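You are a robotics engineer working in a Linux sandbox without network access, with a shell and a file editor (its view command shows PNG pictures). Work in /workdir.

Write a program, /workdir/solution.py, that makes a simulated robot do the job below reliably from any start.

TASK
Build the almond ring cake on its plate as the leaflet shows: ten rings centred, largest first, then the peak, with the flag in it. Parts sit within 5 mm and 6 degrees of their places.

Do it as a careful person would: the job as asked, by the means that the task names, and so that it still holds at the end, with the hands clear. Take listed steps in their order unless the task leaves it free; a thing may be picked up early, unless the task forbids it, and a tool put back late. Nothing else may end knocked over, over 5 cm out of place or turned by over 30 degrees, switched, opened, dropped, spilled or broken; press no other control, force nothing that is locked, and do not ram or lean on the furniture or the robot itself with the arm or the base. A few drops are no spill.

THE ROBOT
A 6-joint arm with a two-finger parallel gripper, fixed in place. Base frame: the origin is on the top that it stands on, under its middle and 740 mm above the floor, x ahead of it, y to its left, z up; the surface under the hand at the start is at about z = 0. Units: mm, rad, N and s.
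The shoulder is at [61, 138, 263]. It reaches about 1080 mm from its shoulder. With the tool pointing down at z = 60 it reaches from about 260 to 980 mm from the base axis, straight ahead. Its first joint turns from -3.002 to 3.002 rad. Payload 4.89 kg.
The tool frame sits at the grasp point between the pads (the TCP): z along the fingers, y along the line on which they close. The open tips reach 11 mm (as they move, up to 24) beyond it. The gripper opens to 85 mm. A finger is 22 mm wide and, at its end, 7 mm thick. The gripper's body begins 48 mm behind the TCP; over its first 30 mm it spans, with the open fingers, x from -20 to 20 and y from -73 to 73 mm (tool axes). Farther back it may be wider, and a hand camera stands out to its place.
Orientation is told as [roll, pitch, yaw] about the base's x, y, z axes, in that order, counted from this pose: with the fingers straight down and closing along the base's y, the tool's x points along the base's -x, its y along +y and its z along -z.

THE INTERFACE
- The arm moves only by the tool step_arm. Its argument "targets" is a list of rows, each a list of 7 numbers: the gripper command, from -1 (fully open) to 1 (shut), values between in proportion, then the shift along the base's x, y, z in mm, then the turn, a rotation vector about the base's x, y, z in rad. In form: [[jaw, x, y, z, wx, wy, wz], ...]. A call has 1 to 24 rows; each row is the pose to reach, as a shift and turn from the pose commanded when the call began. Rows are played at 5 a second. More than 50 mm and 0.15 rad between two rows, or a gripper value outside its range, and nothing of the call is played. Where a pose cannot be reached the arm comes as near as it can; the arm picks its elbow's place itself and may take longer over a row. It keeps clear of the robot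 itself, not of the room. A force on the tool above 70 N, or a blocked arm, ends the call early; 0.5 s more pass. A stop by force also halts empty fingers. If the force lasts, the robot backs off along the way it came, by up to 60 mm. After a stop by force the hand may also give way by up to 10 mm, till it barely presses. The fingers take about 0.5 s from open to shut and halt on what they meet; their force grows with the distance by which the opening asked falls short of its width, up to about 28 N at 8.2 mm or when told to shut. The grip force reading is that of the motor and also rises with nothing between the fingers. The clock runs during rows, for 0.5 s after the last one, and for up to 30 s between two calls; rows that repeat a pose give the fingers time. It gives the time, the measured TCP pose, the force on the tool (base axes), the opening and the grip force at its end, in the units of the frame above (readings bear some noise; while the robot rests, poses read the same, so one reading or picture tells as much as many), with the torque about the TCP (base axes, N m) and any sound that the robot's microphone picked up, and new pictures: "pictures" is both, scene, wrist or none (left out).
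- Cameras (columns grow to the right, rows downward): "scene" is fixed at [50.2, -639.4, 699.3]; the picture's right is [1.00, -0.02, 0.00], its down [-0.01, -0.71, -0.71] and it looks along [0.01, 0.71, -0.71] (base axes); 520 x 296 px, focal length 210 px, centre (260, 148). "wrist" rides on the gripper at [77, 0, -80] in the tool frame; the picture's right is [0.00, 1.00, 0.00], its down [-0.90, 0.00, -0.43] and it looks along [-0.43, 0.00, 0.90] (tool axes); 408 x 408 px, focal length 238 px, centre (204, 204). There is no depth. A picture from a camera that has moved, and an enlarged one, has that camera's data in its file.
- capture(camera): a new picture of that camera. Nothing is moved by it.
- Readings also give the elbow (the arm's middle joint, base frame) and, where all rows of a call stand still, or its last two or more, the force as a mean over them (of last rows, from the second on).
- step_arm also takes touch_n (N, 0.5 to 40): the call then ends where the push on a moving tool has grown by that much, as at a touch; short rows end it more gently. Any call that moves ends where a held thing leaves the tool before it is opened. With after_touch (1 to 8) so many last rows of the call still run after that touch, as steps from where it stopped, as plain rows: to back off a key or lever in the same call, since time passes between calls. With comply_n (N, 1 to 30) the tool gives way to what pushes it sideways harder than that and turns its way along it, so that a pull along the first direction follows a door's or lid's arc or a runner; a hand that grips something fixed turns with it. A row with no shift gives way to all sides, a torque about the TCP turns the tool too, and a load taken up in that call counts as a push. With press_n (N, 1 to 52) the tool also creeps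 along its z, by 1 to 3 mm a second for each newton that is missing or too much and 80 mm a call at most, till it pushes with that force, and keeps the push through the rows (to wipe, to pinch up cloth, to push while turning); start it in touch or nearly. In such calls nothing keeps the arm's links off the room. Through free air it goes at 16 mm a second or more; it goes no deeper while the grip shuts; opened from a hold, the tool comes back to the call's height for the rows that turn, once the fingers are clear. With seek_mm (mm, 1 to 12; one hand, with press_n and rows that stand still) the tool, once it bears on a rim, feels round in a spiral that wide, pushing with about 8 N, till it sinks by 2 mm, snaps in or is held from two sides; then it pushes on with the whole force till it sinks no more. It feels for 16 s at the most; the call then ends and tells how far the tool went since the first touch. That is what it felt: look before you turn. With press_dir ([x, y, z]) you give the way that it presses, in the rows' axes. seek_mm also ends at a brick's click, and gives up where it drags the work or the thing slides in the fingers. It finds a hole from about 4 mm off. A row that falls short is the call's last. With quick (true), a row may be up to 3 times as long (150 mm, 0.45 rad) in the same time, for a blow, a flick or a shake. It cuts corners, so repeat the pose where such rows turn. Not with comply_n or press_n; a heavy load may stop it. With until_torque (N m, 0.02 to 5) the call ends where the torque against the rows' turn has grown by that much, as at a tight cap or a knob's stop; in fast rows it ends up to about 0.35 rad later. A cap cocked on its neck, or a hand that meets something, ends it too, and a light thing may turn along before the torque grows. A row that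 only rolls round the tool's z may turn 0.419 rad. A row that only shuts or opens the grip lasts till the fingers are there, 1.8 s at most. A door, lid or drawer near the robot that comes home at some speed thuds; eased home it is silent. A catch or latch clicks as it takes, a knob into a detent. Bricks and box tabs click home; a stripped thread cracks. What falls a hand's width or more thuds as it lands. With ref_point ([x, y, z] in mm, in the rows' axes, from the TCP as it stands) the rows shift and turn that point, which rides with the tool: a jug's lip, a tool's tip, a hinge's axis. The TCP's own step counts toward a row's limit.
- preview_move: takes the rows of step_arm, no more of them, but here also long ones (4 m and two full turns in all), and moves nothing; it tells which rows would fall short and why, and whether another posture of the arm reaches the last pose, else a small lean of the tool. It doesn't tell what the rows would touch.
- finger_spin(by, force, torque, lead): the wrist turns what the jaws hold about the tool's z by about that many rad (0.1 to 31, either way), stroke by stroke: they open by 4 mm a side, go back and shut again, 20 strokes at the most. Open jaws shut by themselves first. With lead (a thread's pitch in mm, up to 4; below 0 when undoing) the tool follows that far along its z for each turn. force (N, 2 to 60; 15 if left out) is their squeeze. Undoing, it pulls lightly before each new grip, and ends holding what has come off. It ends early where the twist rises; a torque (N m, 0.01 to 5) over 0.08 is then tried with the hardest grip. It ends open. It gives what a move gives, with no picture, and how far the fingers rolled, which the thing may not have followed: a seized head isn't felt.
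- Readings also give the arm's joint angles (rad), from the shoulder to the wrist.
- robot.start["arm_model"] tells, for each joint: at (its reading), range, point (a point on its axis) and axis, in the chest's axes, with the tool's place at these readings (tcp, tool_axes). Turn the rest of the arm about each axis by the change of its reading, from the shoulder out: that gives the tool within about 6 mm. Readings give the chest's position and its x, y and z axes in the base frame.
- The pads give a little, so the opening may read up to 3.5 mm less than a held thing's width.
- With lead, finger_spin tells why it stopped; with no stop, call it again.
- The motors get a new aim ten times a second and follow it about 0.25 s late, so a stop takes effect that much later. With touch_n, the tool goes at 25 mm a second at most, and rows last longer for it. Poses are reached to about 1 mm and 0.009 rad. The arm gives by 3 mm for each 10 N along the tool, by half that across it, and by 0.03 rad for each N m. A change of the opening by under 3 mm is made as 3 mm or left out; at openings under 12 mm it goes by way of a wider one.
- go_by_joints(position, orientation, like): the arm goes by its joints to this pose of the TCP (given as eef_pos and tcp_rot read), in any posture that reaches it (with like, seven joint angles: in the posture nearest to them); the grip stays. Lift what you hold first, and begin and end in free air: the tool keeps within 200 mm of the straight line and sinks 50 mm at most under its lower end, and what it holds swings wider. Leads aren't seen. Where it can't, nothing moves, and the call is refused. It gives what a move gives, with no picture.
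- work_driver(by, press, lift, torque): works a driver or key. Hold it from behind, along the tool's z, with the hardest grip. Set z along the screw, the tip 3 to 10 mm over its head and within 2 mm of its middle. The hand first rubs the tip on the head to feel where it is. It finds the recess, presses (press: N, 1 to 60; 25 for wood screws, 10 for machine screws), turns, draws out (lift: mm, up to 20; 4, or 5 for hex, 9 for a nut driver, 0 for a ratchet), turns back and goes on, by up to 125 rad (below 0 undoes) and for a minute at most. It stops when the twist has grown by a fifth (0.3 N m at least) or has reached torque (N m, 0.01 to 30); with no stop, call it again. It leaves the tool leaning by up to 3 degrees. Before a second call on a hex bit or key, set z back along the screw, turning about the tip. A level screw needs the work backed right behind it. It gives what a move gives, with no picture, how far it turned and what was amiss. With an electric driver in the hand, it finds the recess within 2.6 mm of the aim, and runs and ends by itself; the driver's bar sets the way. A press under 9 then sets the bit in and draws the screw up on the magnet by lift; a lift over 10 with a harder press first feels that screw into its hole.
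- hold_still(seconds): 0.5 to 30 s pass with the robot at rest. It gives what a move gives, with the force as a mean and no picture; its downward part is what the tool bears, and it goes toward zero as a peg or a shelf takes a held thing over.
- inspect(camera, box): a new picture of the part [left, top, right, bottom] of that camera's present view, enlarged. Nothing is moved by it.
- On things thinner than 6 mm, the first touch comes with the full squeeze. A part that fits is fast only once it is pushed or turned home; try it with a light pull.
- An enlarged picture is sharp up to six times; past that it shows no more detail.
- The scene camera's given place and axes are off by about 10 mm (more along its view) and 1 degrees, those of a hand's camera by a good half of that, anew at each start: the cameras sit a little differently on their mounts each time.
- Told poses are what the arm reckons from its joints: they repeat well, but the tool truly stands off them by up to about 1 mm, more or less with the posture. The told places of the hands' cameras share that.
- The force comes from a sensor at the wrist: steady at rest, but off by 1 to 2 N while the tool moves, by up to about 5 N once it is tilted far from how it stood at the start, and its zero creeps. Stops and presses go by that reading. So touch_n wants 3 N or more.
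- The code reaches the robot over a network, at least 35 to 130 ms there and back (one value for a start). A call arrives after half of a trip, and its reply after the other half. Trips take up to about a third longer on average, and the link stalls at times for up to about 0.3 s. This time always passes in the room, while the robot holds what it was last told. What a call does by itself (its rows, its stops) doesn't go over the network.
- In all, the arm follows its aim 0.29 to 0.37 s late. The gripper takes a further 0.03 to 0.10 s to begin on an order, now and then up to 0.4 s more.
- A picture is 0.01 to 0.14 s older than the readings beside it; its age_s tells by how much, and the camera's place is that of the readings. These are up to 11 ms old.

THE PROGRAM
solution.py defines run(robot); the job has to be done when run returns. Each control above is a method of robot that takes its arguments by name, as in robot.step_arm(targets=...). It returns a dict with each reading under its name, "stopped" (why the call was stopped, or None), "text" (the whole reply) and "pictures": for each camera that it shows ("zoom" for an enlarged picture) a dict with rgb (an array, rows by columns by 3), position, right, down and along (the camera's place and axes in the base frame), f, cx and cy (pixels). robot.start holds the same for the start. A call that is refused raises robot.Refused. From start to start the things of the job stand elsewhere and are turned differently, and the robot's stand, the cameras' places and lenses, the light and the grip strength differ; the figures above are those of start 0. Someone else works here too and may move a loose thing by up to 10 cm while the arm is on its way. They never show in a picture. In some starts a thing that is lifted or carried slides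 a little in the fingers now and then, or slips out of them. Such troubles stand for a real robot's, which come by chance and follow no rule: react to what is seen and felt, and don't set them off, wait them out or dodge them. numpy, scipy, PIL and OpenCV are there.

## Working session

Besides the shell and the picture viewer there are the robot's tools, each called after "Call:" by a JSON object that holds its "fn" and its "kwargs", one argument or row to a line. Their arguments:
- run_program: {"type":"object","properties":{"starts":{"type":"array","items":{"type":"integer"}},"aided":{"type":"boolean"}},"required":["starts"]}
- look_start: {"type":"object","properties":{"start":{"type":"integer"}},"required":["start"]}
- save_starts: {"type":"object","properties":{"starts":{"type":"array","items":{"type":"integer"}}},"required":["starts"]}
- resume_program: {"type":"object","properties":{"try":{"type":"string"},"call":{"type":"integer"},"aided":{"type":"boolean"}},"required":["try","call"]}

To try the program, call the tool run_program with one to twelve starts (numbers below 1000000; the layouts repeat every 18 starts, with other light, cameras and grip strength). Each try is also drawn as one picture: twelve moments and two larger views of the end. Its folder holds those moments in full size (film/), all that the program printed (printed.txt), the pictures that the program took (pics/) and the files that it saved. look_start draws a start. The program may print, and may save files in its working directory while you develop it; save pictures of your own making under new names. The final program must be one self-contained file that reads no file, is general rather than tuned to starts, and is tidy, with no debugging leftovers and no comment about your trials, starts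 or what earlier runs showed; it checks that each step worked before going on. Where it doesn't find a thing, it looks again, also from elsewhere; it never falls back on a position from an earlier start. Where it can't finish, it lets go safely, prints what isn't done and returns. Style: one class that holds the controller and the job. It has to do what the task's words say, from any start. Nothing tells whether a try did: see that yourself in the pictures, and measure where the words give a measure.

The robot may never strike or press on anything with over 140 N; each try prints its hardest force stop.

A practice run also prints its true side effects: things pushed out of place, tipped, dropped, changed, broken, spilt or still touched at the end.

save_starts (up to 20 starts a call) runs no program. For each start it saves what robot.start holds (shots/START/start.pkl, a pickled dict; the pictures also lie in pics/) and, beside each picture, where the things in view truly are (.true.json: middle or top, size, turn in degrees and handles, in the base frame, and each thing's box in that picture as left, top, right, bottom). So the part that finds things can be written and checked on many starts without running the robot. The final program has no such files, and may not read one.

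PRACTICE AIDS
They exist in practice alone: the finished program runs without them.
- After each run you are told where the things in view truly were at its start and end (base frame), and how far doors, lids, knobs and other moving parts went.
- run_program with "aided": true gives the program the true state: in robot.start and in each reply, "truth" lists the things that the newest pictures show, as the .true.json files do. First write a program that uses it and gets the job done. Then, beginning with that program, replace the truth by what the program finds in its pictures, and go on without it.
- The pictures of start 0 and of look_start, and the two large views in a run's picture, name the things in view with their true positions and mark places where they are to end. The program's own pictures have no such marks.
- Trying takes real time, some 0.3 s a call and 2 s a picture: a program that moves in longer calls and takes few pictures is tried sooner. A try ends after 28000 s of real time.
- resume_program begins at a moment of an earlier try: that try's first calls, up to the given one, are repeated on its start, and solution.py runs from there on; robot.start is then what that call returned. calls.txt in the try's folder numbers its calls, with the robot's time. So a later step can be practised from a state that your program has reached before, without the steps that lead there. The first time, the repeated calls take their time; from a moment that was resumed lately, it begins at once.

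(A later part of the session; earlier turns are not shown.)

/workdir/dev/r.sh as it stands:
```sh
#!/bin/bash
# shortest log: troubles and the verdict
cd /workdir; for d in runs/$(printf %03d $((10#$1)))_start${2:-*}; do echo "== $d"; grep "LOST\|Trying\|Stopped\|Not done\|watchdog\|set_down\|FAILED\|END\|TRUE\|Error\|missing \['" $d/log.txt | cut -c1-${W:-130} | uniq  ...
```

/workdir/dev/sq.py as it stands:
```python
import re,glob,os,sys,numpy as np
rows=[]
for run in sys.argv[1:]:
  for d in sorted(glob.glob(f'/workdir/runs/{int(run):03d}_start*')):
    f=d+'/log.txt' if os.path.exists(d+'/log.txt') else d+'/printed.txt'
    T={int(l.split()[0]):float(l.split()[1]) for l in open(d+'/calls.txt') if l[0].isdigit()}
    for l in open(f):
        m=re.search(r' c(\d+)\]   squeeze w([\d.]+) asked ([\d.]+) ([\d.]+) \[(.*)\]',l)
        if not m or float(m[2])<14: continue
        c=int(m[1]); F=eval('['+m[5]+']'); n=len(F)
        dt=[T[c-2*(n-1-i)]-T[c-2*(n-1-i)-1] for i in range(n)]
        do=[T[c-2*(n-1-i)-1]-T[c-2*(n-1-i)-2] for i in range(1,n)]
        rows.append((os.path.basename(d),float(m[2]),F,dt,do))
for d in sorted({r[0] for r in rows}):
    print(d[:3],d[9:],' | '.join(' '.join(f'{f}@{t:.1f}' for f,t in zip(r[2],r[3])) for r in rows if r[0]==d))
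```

Call:
{"fn": "run_program", "kwargs": {
  "starts": [36,37,38,53,7,56,57,60,63,66],
  "aided": true
}}

```text
start 36: the program ran to its end; ended at 750 s after 364 calls; force stops 0; side effects: none; picture: runs/048_start36/film.png
truly, at the start (base frame, mm): footed cake plate middle [650.0, -73.0, 15.0], turned 145.0 degrees; almond ring middle [408.0, -377.0, 16.0], turned -41.0 degrees; almond ring middle [942.0, 152.0, 16.0], turned 44.0 degrees; almond ring middle [240.0, -252.0, 16.0], turned 47.0 degrees; almond ring middle [555.0, -284.0, 16.0], turned -117.0 degrees; almond ring middle [822.0, 17.0, 16.0], turned 44.0 degrees; almond ring middle [811.0, 315.0, 16.0], turned 44.0 degrees; almond ring middle [774.0, 172.0, 16.0], turned 44.0 degrees; almond ring middle [398.0, -192.0, 16.0], turned -77.0 degrees; almond ring middle [329.0, -86.0, 16.0], turned -51.0 degrees; almond ring middle [725.0, 81.0, 16.0], turned 44.0 degrees; almond peak middle [841.0, 221.0, 21.0], turned -151.0 degrees; cake flag middle [677.0, 128.0, 12.0], turned -127.0 degrees; ring cake leaflet middle [414.0, 235.0, 133.0], turned 37.0 degrees; blue t-shirt middle [588.0, 622.0, 37.0], its own corners (two of the hem, then the upper outer ends) [[630.0, 643.0, 5.0], [595.0, 601.0, 5.0], [532.0, 539.0, 5.0], [584.0, 691.0, 5.0]], the middle of its top edge [566.0, 602.0, 61.0], 19% lying open; washing basin middle [590.0, 612.0, 43.0], turned 45.0 degrees
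truly, at the end (base frame, mm): footed cake plate middle [650.0, -73.0, 15.0], turned 145.0 degrees; almond ring middle [649.0, -73.0, 38.0], turned -2.0 degrees; almond ring middle [649.0, -74.0, 54.0], turned 34.0 degrees; almond ring middle [649.0, -73.0, 70.0], turned 67.0 degrees; almond ring middle [650.0, -74.0, 86.0], turned -98.0 degrees; almond ring middle [650.0, -73.0, 102.0], turned 34.0 degrees; almond ring middle [650.0, -73.0, 118.0], turned 9.0 degrees; almond ring middle [650.0, -73.0, 134.0], turned 24.0 degrees; almond ring middle [650.0, -73.0, 150.0], turned -55.0 degrees; almond ring middle [650.0, -73.0, 166.0], turned -30.0 degrees; almond ring middle [649.0, -74.0, 182.0], turned 35.0 degrees; almond peak middle [650.0, -72.0, 203.0], turned -173.0 degrees; ring cake leaflet middle [419.0, 235.0, 133.0], turned 37.0 degrees

start 37: the program ran to its end; ended at 736 s after 359 calls; force stops 0; side effects: none; picture: runs/048_start37/film.png
truly, at the start (base frame, mm): footed cake plate middle [625.0, -34.0, 15.0], turned -135.0 degrees; almond ring middle [367.0, -422.0, 15.0], turned -46.0 degrees; almond ring middle [945.0, 103.0, 16.0], turned 62.0 degrees; almond ring middle [286.0, -230.0, 16.0], turned 45.0 degrees; almond ring middle [593.0, -239.0, 16.0], turned -52.0 degrees; almond ring middle [825.0, 19.0, 16.0], turned 45.0 degrees; almond ring middle [808.0, 316.0, 16.0], turned 45.0 degrees; almond ring middle [774.0, 174.0, 16.0], turned 45.0 degrees; almond ring middle [434.0, -167.0, 16.0], turned 12.0 degrees; almond ring middle [390.0, -53.0, 16.0], turned -100.0 degrees; almond ring middle [715.0, 108.0, 16.0], turned 164.0 degrees; almond peak middle [711.0, 251.0, 21.0], turned 45.0 degrees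; cake flag middle [667.0, 145.0, 12.0], turned 116.0 degrees; left cooling board middle [414.0, -237.0, 4.0], turned 45.0 degrees
truly, at the end (base frame, mm): footed cake plate middle [625.0, -34.0, 15.0], turned -135.0 degrees; almond ring middle [624.0, -33.0, 38.0], turned 5.0 degrees; almond ring middle [625.0, -33.0, 54.0], turned -18.0 degrees; almond ring middle [624.0, -33.0, 70.0], turned 64.0 degrees; almond ring middle [625.0, -33.0, 86.0], turned -32.0 degrees; almond ring middle [625.0, -33.0, 102.0], turned 35.0 degrees; almond ring middle [625.0, -33.0, 118.0], turned 24.0 degrees; almond ring middle [625.0, -34.0, 134.0], turned 25.0 degrees; almond ring middle [625.0, -35.0, 150.0], turned 33.0 degrees; almond ring middle [624.0, -34.0, 166.0], turned -89.0 degrees; almond ring middle [625.0, -34.0, 182.0], turned 155.0 degrees; almond peak middle [624.0, -33.0, 203.0], turned 15.0 degrees; cake flag middle [622.0, -47.0, 229.0], turned -100.0 degrees; ring cake leaflet middle [411.0, 229.0, 133.0], turned 50.0 degrees

start 38: the program ran to its end; ended at 853 s after 410 calls; force stops 0; side effects: none; picture: runs/048_start38/film.png
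truly, at the start (base frame, mm): footed cake plate middle [600.0, 50.0, 15.0], turned 126.0 degrees; almond ring middle [403.0, -399.0, 14.0], turned 118.0 degrees; almond ring middle [972.0, 196.0, 16.0], turned 44.0 degrees; almond ring middle [322.0, -194.0, 16.0], turned 45.0 degrees; almond ring middle [583.0, -208.0, 16.0], turned 45.0 degrees; almond ring middle [883.0, 77.0, 16.0], turned -141.0 degrees; almond ring middle [872.0, 333.0, 16.0], turned -125.0 degrees; almond ring middle [816.0, 175.0, 16.0], turned -134.0 degrees; almond ring middle [467.0, -148.0, 16.0], turned 45.0 degrees; almond ring middle [424.0, -65.0, 16.0], turned 30.0 degrees; almond ring middle [754.0, 125.0, 16.0], turned 44.0 degrees; almond peak middle [780.0, 272.0, 21.0], turned -39.0 degrees; cake flag middle [1002.0, 303.0, 7.0], turned 107.0 degrees; ring cake leaflet middle [410.0, 208.0, 133.0], turned 42.0 degrees; left cooling board middle [449.0, -201.0, 4.0], turned 45.0 degrees
truly, at the end (base frame, mm): footed cake plate middle [600.0, 50.0, 15.0], turned 126.0 degrees; almond ring middle [599.0, 49.0, 38.0], turned 168.0 degrees; almond ring middle [600.0, 50.0, 54.0], turned -52.0 degrees; almond ring middle [601.0, 49.0, 70.0], turned 66.0 degrees; almond ring middle [601.0, 49.0, 86.0], turned 67.0 degrees; almond ring middle [600.0, 50.0, 102.0], turned -151.0 degrees; almond ring middle [601.0, 49.0, 118.0], turned -145.0 degrees; almond ring middle [600.0, 49.0, 134.0], turned -144.0 degrees; almond ring middle [601.0, 49.0, 150.0], turned 65.0 degrees; almond ring middle [600.0, 50.0, 166.0], turned 50.0 degrees; almond ring middle [600.0, 49.0, 182.0], turned 45.0 degrees; almond peak middle [600.0, 50.0, 203.0], turned -59.0 degrees; cake flag middle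 [587.0, 45.0, 229.0], turned -157.0 degrees; ring cake leaflet middle [411.0, 205.0, 133.0], turned 42.0 degrees

start 53: the program ran to its end; ended at 792 s after 381 calls; force stops 0; side effects: none; picture: runs/048_start53/film.png
truly, at the start (base frame, mm): footed cake plate middle [572.0, 2.0, 15.0], turned 47.0 degrees; almond ring middle [375.0, -438.0, 15.0], turned 136.0 degrees; almond ring middle [943.0, 157.0, 16.0], turned 45.0 degrees; almond ring middle [228.0, -266.0, 16.0], turned -102.0 degrees; almond ring middle [490.0, -293.0, 16.0], turned 21.0 degrees; almond ring middle [843.0, 33.0, 16.0], turned 145.0 degrees; almond ring middle [808.0, 316.0, 16.0], turned 45.0 degrees; almond ring middle [774.0, 174.0, 16.0], turned 45.0 degrees; almond ring middle [422.0, -162.0, 16.0], turned 133.0 degrees; almond ring middle [389.0, -35.0, 16.0], turned 40.0 degrees; almond ring middle [716.0, 83.0, 16.0], turned 179.0 degrees; almond peak middle [737.0, 256.0, 21.0], turned 60.0 degrees; cake flag middle [667.0, 124.0, 12.0], turned -156.0 degrees; ring cake leaflet middle [379.0, 204.0, 133.0], turned 42.0 degrees
truly, at the end (base frame, mm): footed cake plate middle [572.0, 2.0, 15.0], turned 47.0 degrees; almond ring middle [572.0, 2.0, 38.0], turned -174.0 degrees; almond ring middle [571.0, 2.0, 54.0], turned 63.0 degrees; almond ring middle [570.0, 3.0, 70.0], turned -83.0 degrees; almond ring middle [571.0, 3.0, 86.0], turned 39.0 degrees; almond ring middle [570.0, 1.0, 102.0], turned 133.0 degrees; almond ring middle [571.0, 3.0, 118.0], turned 24.0 degrees; almond ring middle [572.0, 2.0, 134.0], turned 35.0 degrees; almond ring middle [572.0, 2.0, 150.0], turned 154.0 degrees; almond ring middle [571.0, 2.0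, 166.0], turned 50.0 degrees; almond ring middle [571.0, 3.0, 182.0], turned 169.0 degrees; almond peak middle [571.0, 2.0, 202.0], turned 35.0 degrees; cake flag middle [583.0, 11.0, 228.0], turned 37.0 degrees; ring cake leaflet middle [381.0, 201.0, 133.0], turned 42.0 degrees

start 7: the program ran to its end; ended at 785 s after 374 calls; force stops 0; side effects: none; picture: runs/048_start7/film.png
truly, at the start (base frame, mm): footed cake plate middle [558.0, 10.0, 15.0], turned 40.0 degrees; almond ring middle [441.0, -380.0, 16.0], turned -161.0 degrees; almond ring middle [942.0, 111.0, 16.0], turned -144.0 degrees; almond ring middle [224.0, -282.0, 15.0], turned -167.0 degrees; almond ring middle [598.0, -245.0, 16.0], turned 79.0 degrees; almond ring middle [833.0, 19.0, 16.0], turned 48.0 degrees; almond ring middle [803.0, 315.0, 16.0], turned 48.0 degrees; almond ring middle [757.0, 182.0, 16.0], turned -129.0 degrees; almond ring middle [470.0, -176.0, 16.0], turned -134.0 degrees; almond ring middle [351.0, -77.0, 16.0], turned 126.0 degrees; almond ring middle [732.0, 76.0, 16.0], turned 48.0 degrees; almond peak middle [708.0, 246.0, 21.0], turned 48.0 degrees; cake flag middle [682.0, 154.0, 12.0], turned -43.0 degrees; ring cake leaflet middle [360.0, 174.0, 133.0], turned 44.0 degrees; blue t-shirt middle [588.0, 622.0, 37.0], its own corners (two of the hem, then the upper outer ends) [[630.0, 643.0, 5.0], [595.0, 601.0, 5.0], [532.0, 539.0, 5.0], [584.0, 691.0, 5.0]], the middle of its top edge [566.0, 602.0, 61.0], 19% lying open; washing basin middle [590.0, 612.0, 43.0], turned 45.0 degrees
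truly, at the end (base frame, mm): footed cake plate middle [558.0, 10.0, 15.0], turned 40.0 degrees; almond ring middle [558.0, 10.0, 38.0], turned -130.0 degrees; almond ring middle [558.0, 11.0, 54.0], turned -143.0 degrees; almond ring middle [557.0, 11.0, 70.0], turned -139.0 degrees; almond ring middle [559.0, 10.0, 86.0], turned 98.0 degrees; almond ring middle [558.0, 10.0, 102.0], turned 47.0 degrees; almond ring middle [559.0, 10.0, 118.0], turned 27.0 degrees; almond ring middle [558.0, 11.0, 134.0], turned -140.0 degrees; almond ring middle [558.0, 11.0, 150.0], turned -105.0 degrees; almond ring middle [559.0, 11.0, 166.0], turned 157.0 degrees; almond ring middle [558.0, 10.0, 182.0], turned 46.0 degrees; almond peak middle [559.0, 11.0, 203.0], turned 24.0 degrees; cake flag middle [548.0, 2.0, 229.0], turned -138.0 degrees; ring cake leaflet middle [359.0, 173.0, 133.0], turned 45.0 degrees

start 56: the program ran to its end; ended at 976 s after 462 calls; force stops 0; side effects: none; picture: runs/048_start56/film.png
truly, at the start (base frame, mm): footed cake plate middle [600.0, 50.0, 15.0], turned 126.0 degrees; almond ring middle [403.0, -399.0, 14.0], turned 118.0 degrees; almond ring middle [972.0, 196.0, 16.0], turned 44.0 degrees; almond ring middle [322.0, -194.0, 16.0], turned 45.0 degrees; almond ring middle [583.0, -208.0, 16.0], turned 45.0 degrees; almond ring middle [883.0, 77.0, 16.0], turned -141.0 degrees; almond ring middle [872.0, 333.0, 16.0], turned -125.0 degrees; almond ring middle [816.0, 175.0, 16.0], turned -134.0 degrees; almond ring middle [467.0, -148.0, 16.0], turned 45.0 degrees; almond ring middle [424.0, -65.0, 16.0], turned 30.0 degrees; almond ring middle [754.0, 125.0, 16.0], turned 44.0 degrees; almond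 peak middle [780.0, 272.0, 21.0], turned -39.0 degrees; cake flag middle [1002.0, 303.0, 7.0], turned 107.0 degrees; ring cake leaflet middle [410.0, 208.0, 133.0], turned 42.0 degrees; left cooling board middle [449.0, -201.0, 4.0], turned 45.0 degrees; right cooling board middle [846.0, 209.0, 14.0], turned 44.0 degrees
truly, at the end (base frame, mm): footed cake plate middle [600.0, 50.0, 15.0], turned 126.0 degrees; almond ring middle [599.0, 50.0, 38.0], turned 168.0 degrees; almond ring middle [600.0, 49.0, 54.0], turned -47.0 degrees; almond ring middle [601.0, 49.0, 70.0], turned 66.0 degrees; almond ring middle [601.0, 49.0, 86.0], turned 67.0 degrees; almond ring middle [601.0, 49.0, 102.0], turned -170.0 degrees; almond ring middle [601.0, 50.0, 118.0], turned -144.0 degrees; almond ring middle [600.0, 48.0, 134.0], turned -143.0 degrees; almond ring middle [600.0, 49.0, 150.0], turned 42.0 degrees; almond ring middle [600.0, 49.0, 166.0], turned 50.0 degrees; almond ring middle [601.0, 49.0, 182.0], turned 45.0 degrees; almond peak middle [601.0, 50.0, 203.0], turned -60.0 degrees; cake flag middle [588.0, 47.0, 229.0], turned -167.0 degrees; ring cake leaflet middle [410.0, 205.0, 133.0], turned 42.0 degrees

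start 57: the program ran to its end; ended at 798 s after 377 calls; force stops 0; side effects: none; picture: runs/048_start57/film.png
truly, at the start (base frame, mm): footed cake plate middle [557.0, 7.0, 15.0], turned 39.0 degrees; almond ring middle [368.0, -384.0, 16.0], turned 92.0 degrees; almond ring middle [935.0, 194.0, 16.0], turned -161.0 degrees; almond ring middle [185.0, -277.0, 14.0], turned -61.0 degrees; almond ring middle [541.0, -278.0, 16.0], turned -80.0 degrees; almond ring middle [834.0, 33.0, 16.0], turned -107.0 degrees; almond ring middle [827.0, 307.0, 16.0], turned 40.0 degrees; almond ring middle [780.0, 168.0, 16.0], turned 40.0 degrees; almond ring middle [408.0, -188.0, 16.0], turned 45.0 degrees; almond ring middle [362.0, -70.0, 16.0], turned 59.0 degrees; almond ring middle [720.0, 102.0, 16.0], turned 50.0 degrees; almond peak middle [696.0, 202.0, 21.0], turned -54.0 degrees; cake flag middle [699.0, 121.0, 22.0], turned -14.0 degrees; ring cake leaflet middle [385.0, 199.0, 133.0], turned 50.0 degrees
truly, at the end (base frame, mm): footed cake plate middle [557.0, 7.0, 15.0], turned 39.0 degrees; almond ring middle [557.0, 6.0, 38.0], turned 141.0 degrees; almond ring middle [557.0, 6.0, 54.0], turned 119.0 degrees; almond ring middle [557.0, 7.0, 70.0], turned 20.0 degrees; almond ring middle [557.0, 7.0, 86.0], turned -60.0 degrees; almond ring middle [558.0, 6.0, 102.0], turned -116.0 degrees; almond ring middle [557.0, 7.0, 118.0], turned 19.0 degrees; almond ring middle [557.0, 7.0, 134.0], turned 30.0 degrees; almond ring middle [556.0, 6.0, 150.0], turned 75.0 degrees; almond ring middle [556.0, 7.0, 166.0], turned 89.0 degrees; almond ring middle [556.0, 7.0, 182.0], turned 41.0 degrees; almond peak middle [559.0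, 8.0, 203.0], turned -64.0 degrees; cake flag middle [548.0, -1.0, 229.0], turned -139.0 degrees; ring cake leaflet middle [387.0, 199.0, 133.0], turned 48.0 degrees

start 60: the program ran to its end; ended at 747 s after 357 calls; force stops 0; side effects: none; picture: runs/048_start60/film.png
truly, at the start (base frame, mm): footed cake plate middle [601.0, -85.0, 15.0], turned 46.0 degrees; almond ring middle [366.0, -439.0, 16.0], turned -81.0 degrees; almond ring middle [931.0, 90.0, 16.0], turned 24.0 degrees; almond ring middle [246.0, -261.0, 16.0], turned 41.0 degrees; almond ring middle [532.0, -335.0, 16.0], turned -8.0 degrees; almond ring middle [790.0, -16.0, 16.0], turned 45.0 degrees; almond ring middle [834.0, 211.0, 16.0], turned -147.0 degrees; almond ring middle [739.0, 138.0, 16.0], turned 45.0 degrees; almond ring middle [462.0, -194.0, 16.0], turned -147.0 degrees; almond ring middle [390.0, -115.0, 16.0], turned -102.0 degrees; almond ring middle [692.0, 46.0, 16.0], turned 45.0 degrees; almond peak middle [675.0, 216.0, 21.0], turned 45.0 degrees; cake flag middle [631.0, 115.0, 12.0], turned -91.0 degrees; right cooling board middle [781.0, 131.0, 14.0], turned 45.0 degrees; ring cake leaflet middle [376.0, 169.0, 133.0], turned 46.0 degrees; left cooling board middle [373.0, -277.0, 4.0], turned 41.0 degrees
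truly, at the end (base frame, mm): footed cake plate middle [601.0, -85.0, 15.0], turned 46.0 degrees; almond ring middle [600.0, -86.0, 38.0], turned -40.0 degrees; almond ring middle [600.0, -86.0, 54.0], turned -46.0 degrees; almond ring middle [601.0, -87.0, 70.0], turned 63.0 degrees; almond ring middle [599.0, -85.0, 86.0], turned 11.0 degrees; almond ring middle [600.0, -85.0, 102.0], turned 34.0 degrees; almond ring middle [601.0, -86.0, 118.0], turned -167.0 degrees; almond ring middle [600.0, -85.0, 134.0], turned 25.0 degrees; almond ring middle [600.0, -85.0, 150.0], turned -127.0 degrees; almond ring middle [600.0, -85.0, 166.0], turned -84.0 degrees; almond ring middle [600.0, -86.0, 182.0], turned 25.0 degrees; almond peak middle [601.0, -85.0, 203.0], turned 27.0 degrees; cake flag middle [589.0, -91.0, 229.0], turned -155.0 degrees; ring cake leaflet middle [377.0, 169.0, 133.0], turned 45.0 degrees

start 63: the program ran to its end; ended at 920 s after 493 calls; force stops 0; side effects: none; picture: runs/048_start63/film.png
truly, at the start (base frame, mm): footed cake plate middle [569.0, 11.0, 15.0], turned 48.0 degrees; almond ring middle [395.0, -438.0, 14.0], turned -122.0 degrees; almond ring middle [974.0, 154.0, 16.0], turned 122.0 degrees; almond ring middle [302.0, -221.0, 16.0], turned 136.0 degrees; almond ring middle [583.0, -263.0, 16.0], turned 22.0 degrees; almond ring middle [848.0, 26.0, 16.0], turned 49.0 degrees; almond ring middle [808.0, 304.0, 16.0], turned -132.0 degrees; almond ring middle [786.0, 176.0, 16.0], turned 49.0 degrees; almond ring middle [472.0, -192.0, 16.0], turned -46.0 degrees; almond ring middle [378.0, -87.0, 16.0], turned 116.0 degrees; almond ring middle [745.0, 80.0, 16.0], turned 49.0 degrees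; almond peak middle [869.0, 248.0, 21.0], turned 150.0 degrees; cake flag middle [648.0, 168.0, 12.0], turned -68.0 degrees; left cooling board middle [414.0, -237.0, 4.0], turned 45.0 degrees
truly, at the end (base frame, mm): footed cake plate middle [569.0, 11.0, 15.0], turned 48.0 degrees; almond ring middle [569.0, 11.0, 38.0], turned -82.0 degrees; almond ring middle [570.0, 11.0, 54.0], turned 32.0 degrees; almond ring middle [569.0, 11.0, 70.0], turned 155.0 degrees; almond ring middle [569.0, 9.0, 86.0], turned 42.0 degrees; almond ring middle [568.0, 10.0, 102.0], turned 48.0 degrees; almond ring middle [570.0, 11.0, 118.0], turned -153.0 degrees; almond ring middle [570.0, 11.0, 134.0], turned 38.0 degrees; almond ring middle [569.0, 11.0, 150.0], turned -2.0 degrees; almond ring middle [570.0, 11.0, 166.0], turned 136.0 degrees; almond ring middle [569.0, 11.0, 182.0], turned 39.0 degrees; almond peak middle [569.0, 11.0, 203.0], turned 129.0 degrees; cake flag middle [648.0, 168.0, 12.0], turned -69.0 degrees; ring cake leaflet middle [412.0, 219.0, 133.0], turned 52.0 degrees

start 66: the program ran to its end; ended at 808 s after 384 calls; force stops 0; side effects: none; picture: runs/048_start66/film.png
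truly, at the start (base frame, mm): footed cake plate middle [590.0, -2.0, 15.0], turned -43.0 degrees; almond ring middle [417.0, -374.0, 16.0], turned 104.0 degrees; almond ring middle [943.0, 157.0, 16.0], turned 45.0 degrees; almond ring middle [187.0, -257.0, 14.0], turned -87.0 degrees; almond ring middle [534.0, -253.0, 16.0], turned 40.0 degrees; almond ring middle [825.0, 19.0, 16.0], turned 45.0 degrees; almond ring middle [861.0, 278.0, 16.0], turned -87.0 degrees; almond ring middle [774.0, 174.0, 16.0], turned 45.0 degrees; almond ring middle [423.0, -183.0, 16.0], turned 40.0 degrees; almond ring middle [341.0, -86.0, 16.0], turned 133.0 degrees; almond ring middle [727.0, 81.0, 16.0], turned 45.0 degrees; almond peak middle [711.0, 251.0, 21.0], turned 45.0 degrees; cake flag middle [655.0, 125.0, 11.0], turned -169.0 degrees; ring cake leaflet middle [402.0, 216.0, 133.0], turned 50.0 degrees; blue t-shirt middle [588.0, 622.0, 37.0], its own corners (two of the hem, then the upper outer ends) [[630.0, 643.0, 5.0], [594.0, 601.0, 5.0], [531.0, 539.0, 5.0], [583.0, 691.0, 5.0]], the middle of its top edge [565.0, 603.0, 61.0], 19% lying open; washing basin middle [589.0, 613.0, 43.0], turned 45.0 degrees
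truly, at the end (base frame, mm): footed cake plate middle [590.0, -2.0, 15.0], turned -43.0 degrees; almond ring middle [591.0, -2.0, 38.0], turned 153.0 degrees; almond ring middle [590.0, -3.0, 54.0], turned -36.0 degrees; almond ring middle [591.0, -3.0, 70.0], turned -56.0 degrees; almond ring middle [592.0, -3.0, 86.0], turned 59.0 degrees; almond ring middle [591.0, -2.0, 102.0], turned 34.0 degrees; almond ring middle [591.0, -2.0, 118.0], turned -105.0 degrees; almond ring middle [591.0, -2.0, 134.0], turned 24.0 degrees; almond ring middle [590.0, -2.0, 150.0], turned 71.0 degrees; almond ring middle [590.0, -2.0, 166.0], turned 164.0 degrees; almond ring middle [590.0, -3.0, 182.0], turned 45.0 degrees; almond peak middle [590.0, -2.0, 203.0], turned 27.0 degrees; cake flag middle [602.0, 6.0, 229.0], turned 35.0 degrees; ring cake leaflet middle [404.0, 216.0, 133.0], turned 50.0 degrees
```

```bash
cd /workdir; dev/r.sh 48; python3 dev/sq.py 48
```

```text
== runs/048_start36
Trying again: the 90 mm ring has slid in the fingers.
[750s p130 c363] END level 12 cpu 32
TRUE off/z/tilt 1/0/0 1/0/0 1/0/0 1/0/0 0/0/0 0/0/0 0/0/0 0/0/0 0/0/0 1/0/0 1/0/0 ?
== runs/048_start37
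[736s p128 c358] END level 12 cpu 31
TRUE off/z/tilt 1/0/0 1/0/0 1/0/0 1/0/0 1/0/0 1/0/0 0/0/0 1/0/0 1/0/0 0/0/0 1/0/0 1/0/2
== runs/048_start38
[181s p30 c82]   LOST 130 mm ring [915.1, 195.0, 66.8] stopped in row 6: the held thing left the tool; the commanded pose is now t
Trying again: the 130 mm ring slipped out of the fingers.
Trying again: something is in the way of the fingers at the flag.
[638s p117 c323]   LOST flag [880.3, 223.1, 65.3] stopped in row 12: the held thing left the tool; the commanded pose is now the m
Trying again: the flag slipped out of the fingers.
[852s p142 c409] END level 12 cpu 33
TRUE off/z/tilt 1/0/0 0/0/0 1/0/0 1/0/0 0/0/0 1/0/0 1/0/0 1/0/0 0/0/0 1/0/0 0/0/0 1/0/0
== runs/048_start53
Trying again: the peak has slid in the fingers.
[792s p138 c380] END level 12 cpu 33
TRUE off/z/tilt 0/0/0 1/0/0 2/0/0 1/0/0 2/0/0 1/0/0 0/0/0 0/0/0 1/0/0 1/0/0 1/-0/0 1/-1/0
== runs/048_start56
Trying again: something is in the way of the fingers at the 70 mm ring.
      3 Trying again: something is in the way of the fingers at the flag.
[976s p163 c461] END level 12 cpu 35
TRUE off/z/tilt 1/0/0 1/0/0 1/0/0 1/0/0 1/0/0 1/0/0 2/0/0 1/0/0 1/0/0 1/0/0 1/0/0 2/0/0
== runs/048_start57
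[798s p133 c376] END level 12 cpu 33
TRUE off/z/tilt 1/0/0 1/0/0 0/0/0 0/0/0 1/0/0 0/0/0 0/0/0 1/0/0 1/0/0 1/0/0 2/0/0 2/0/0
== runs/048_start60
[747s p128 c356] END level 12 cpu 32
TRUE off/z/tilt 1/0/0 1/0/0 2/0/0 2/0/0 1/0/0 1/0/0 1/0/0 1/0/0 1/0/0 1/0/0 0/0/0 1/0/0
== runs/048_start63
Trying again: the 90 mm ring has slid in the fingers.
Trying again: the 70 mm ring has moved.
     21 Trying again: something is in the way of the fingers at the flag.
    raise LookupError("it will not stay in its place")
LookupError: it will not stay in its place
Stopped: it will not stay in its place.
Not done: flag.
[920s p181 c492] END level 11 cpu 33
TRUE off/z/tilt 0/0/0 1/0/0 0/0/0 2/0/0 1/0/0 1/0/0 1/0/0 0/0/0 1/0/0 0/0/0 0/0/0 186/-217/90
== runs/048_start66
[394s p70 c191]   LOST 80 mm ring [773.8, 143.6, 66.0] stopped in row 5: the held thing left the tool; the commanded pose is now t
Trying again: the 80 mm ring slipped out of the fingers.
[808s p135 c383] END level 12 cpu 36
TRUE off/z/tilt 1/0/0 1/0/0 1/0/0 2/0/0 1/0/0 1/0/0 1/0/0 0/0/0 0/0/0 1/0/0 0/0/0 0/0/0
== runs/048_start7
[785s p133 c373] END level 12 cpu 31
TRUE off/z/tilt 0/0/0 1/0/0 1/0/0 1/0/0 0/0/0 1/0/0 1/0/0 1/0/0 1/0/0 0/0/0 1/0/0 2/0/0
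048 36 11.1@1.3 | 9.9@1.3 | 10.6@1.4 | 6.7@1.3 | 5.3@1.3 | 10.1@1.3 | 9.1@1.5 | 7.9@1.5 | 11.0@2.1 | 7.1@1.3 | 16.2@2.1
048 37 13.5@1.3 | 9.7@1.2 | 9.4@1.3 | 8.8@1.5 | 4.8@1.3 | 8.0@1.9 | 7.9@1.3 | 6.7@1.3 | 12.3@2.0 | 7.0@1.3 | 13.5@1.3
048 38 7.3@1.3 | 4.8@1.3 | 5.6@1.3 | 4.1@1.3 6.5@1.3 | 7.3@1.3 | 7.4@1.3 | 6.6@1.3 | 8.3@1.3 | 5.0@1.3 | 5.7@1.3 | 5.6@1.3 | 5.6@1.3
048 53 12.7@2.1 | 12.8@1.5 | 6.0@1.3 | 5.8@1.3 | 10.6@1.3 | 6.5@1.3 | 9.8@1.3 | 7.2@1.3 | 12.4@2.1 | 14.8@1.9 | 14.0@1.9
048 56 7.6@1.4 | 4.7@2.0 6.4@1.3 | 5.8@1.4 | 7.3@1.3 | 7.5@1.3 | 7.0@1.5 | 7.7@1.4 | 6.0@1.3 | 6.4@1.3 | 6.1@1.3 | 5.9@1.4 | 6.0@1.4 | 5.4@1.4
048 57 8.8@1.3 | 8.5@1.3 | 6.4@1.3 | 8.2@1.4 | 6.2@1.3 | 6.6@1.3 | 8.6@1.3 | 4.5@1.3 9.1@1.3 | 8.6@1.9 | 8.7@1.3 | 5.5@1.3
048 60 10.5@1.3 | 10.5@1.3 | 7.0@1.3 | 7.7@1.4 | 8.7@1.4 | 6.1@1.3 | 7.4@1.3 | 10.7@1.4 | 9.0@1.3 | 12.7@2.1 | 12.7@1.3
048 63 3.9@1.3 6.4@1.3 | 8.8@1.3 | 6.4@1.4 | 5.8@1.3 | 6.5@1.3 | 7.1@1.3 | 9.0@1.3 | 9.1@2.0 | 8.7@2.0 | 8.8@2.1 | 8.3@1.3
048 66 3.6@1.4 6.4@1.3 | 7.2@1.3 | 6.3@1.4 | 8.1@1.3 | 7.5@1.3 | 5.9@1.4 | 8.2@1.3 | 9.1@1.3 | 6.4@1.3 | 7.1@1.3 | 5.4@1.3 | 7.9@1.3
048 7 7.8@1.4 | 3.3@1.3 6.1@1.3 | 6.3@1.3 | 7.4@1.3 | 7.5@1.3 | 6.5@1.4 | 8.1@1.3 | 5.3@1.3 | 7.9@1.9 | 7.3@1.3 | 10.0@1.3
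```

```bash
cd /workdir; ls; ls runs | tail -15; cat dev/r.sh; wc -l src/*.py
```

```text
dev
pics
runs
shots
solution.py
src
src_v0
src_v1
src_v2
src_v3
src_v4
src_v5
start0
043_start36
044_start37
045_start36
046_start53
047_start17
048_start36
048_start37
048_start38
048_start53
048_start56
048_start57
048_start60
048_start63
048_start66
048_start7
#!/bin/bash
# shortest log: troubles and the verdict
cd /workdir; for d in runs/$(printf %03d $((10#$1)))_start${2:-*}; do echo "== $d"; grep "LOST\|Trying\|Stopped\|Not done\|watchdog\|set_down\|FAILED\|END\|TRUE\|Error\|missing \['" $d/log.txt | cut -c1-${W:-130} | uniq -c | sed 's/^ *1 //'; done
  338 src/a_head.py
  229 src/b_arm.py
  384 src/c_eye.py
  581 src/d_job.py
 1532 total
```

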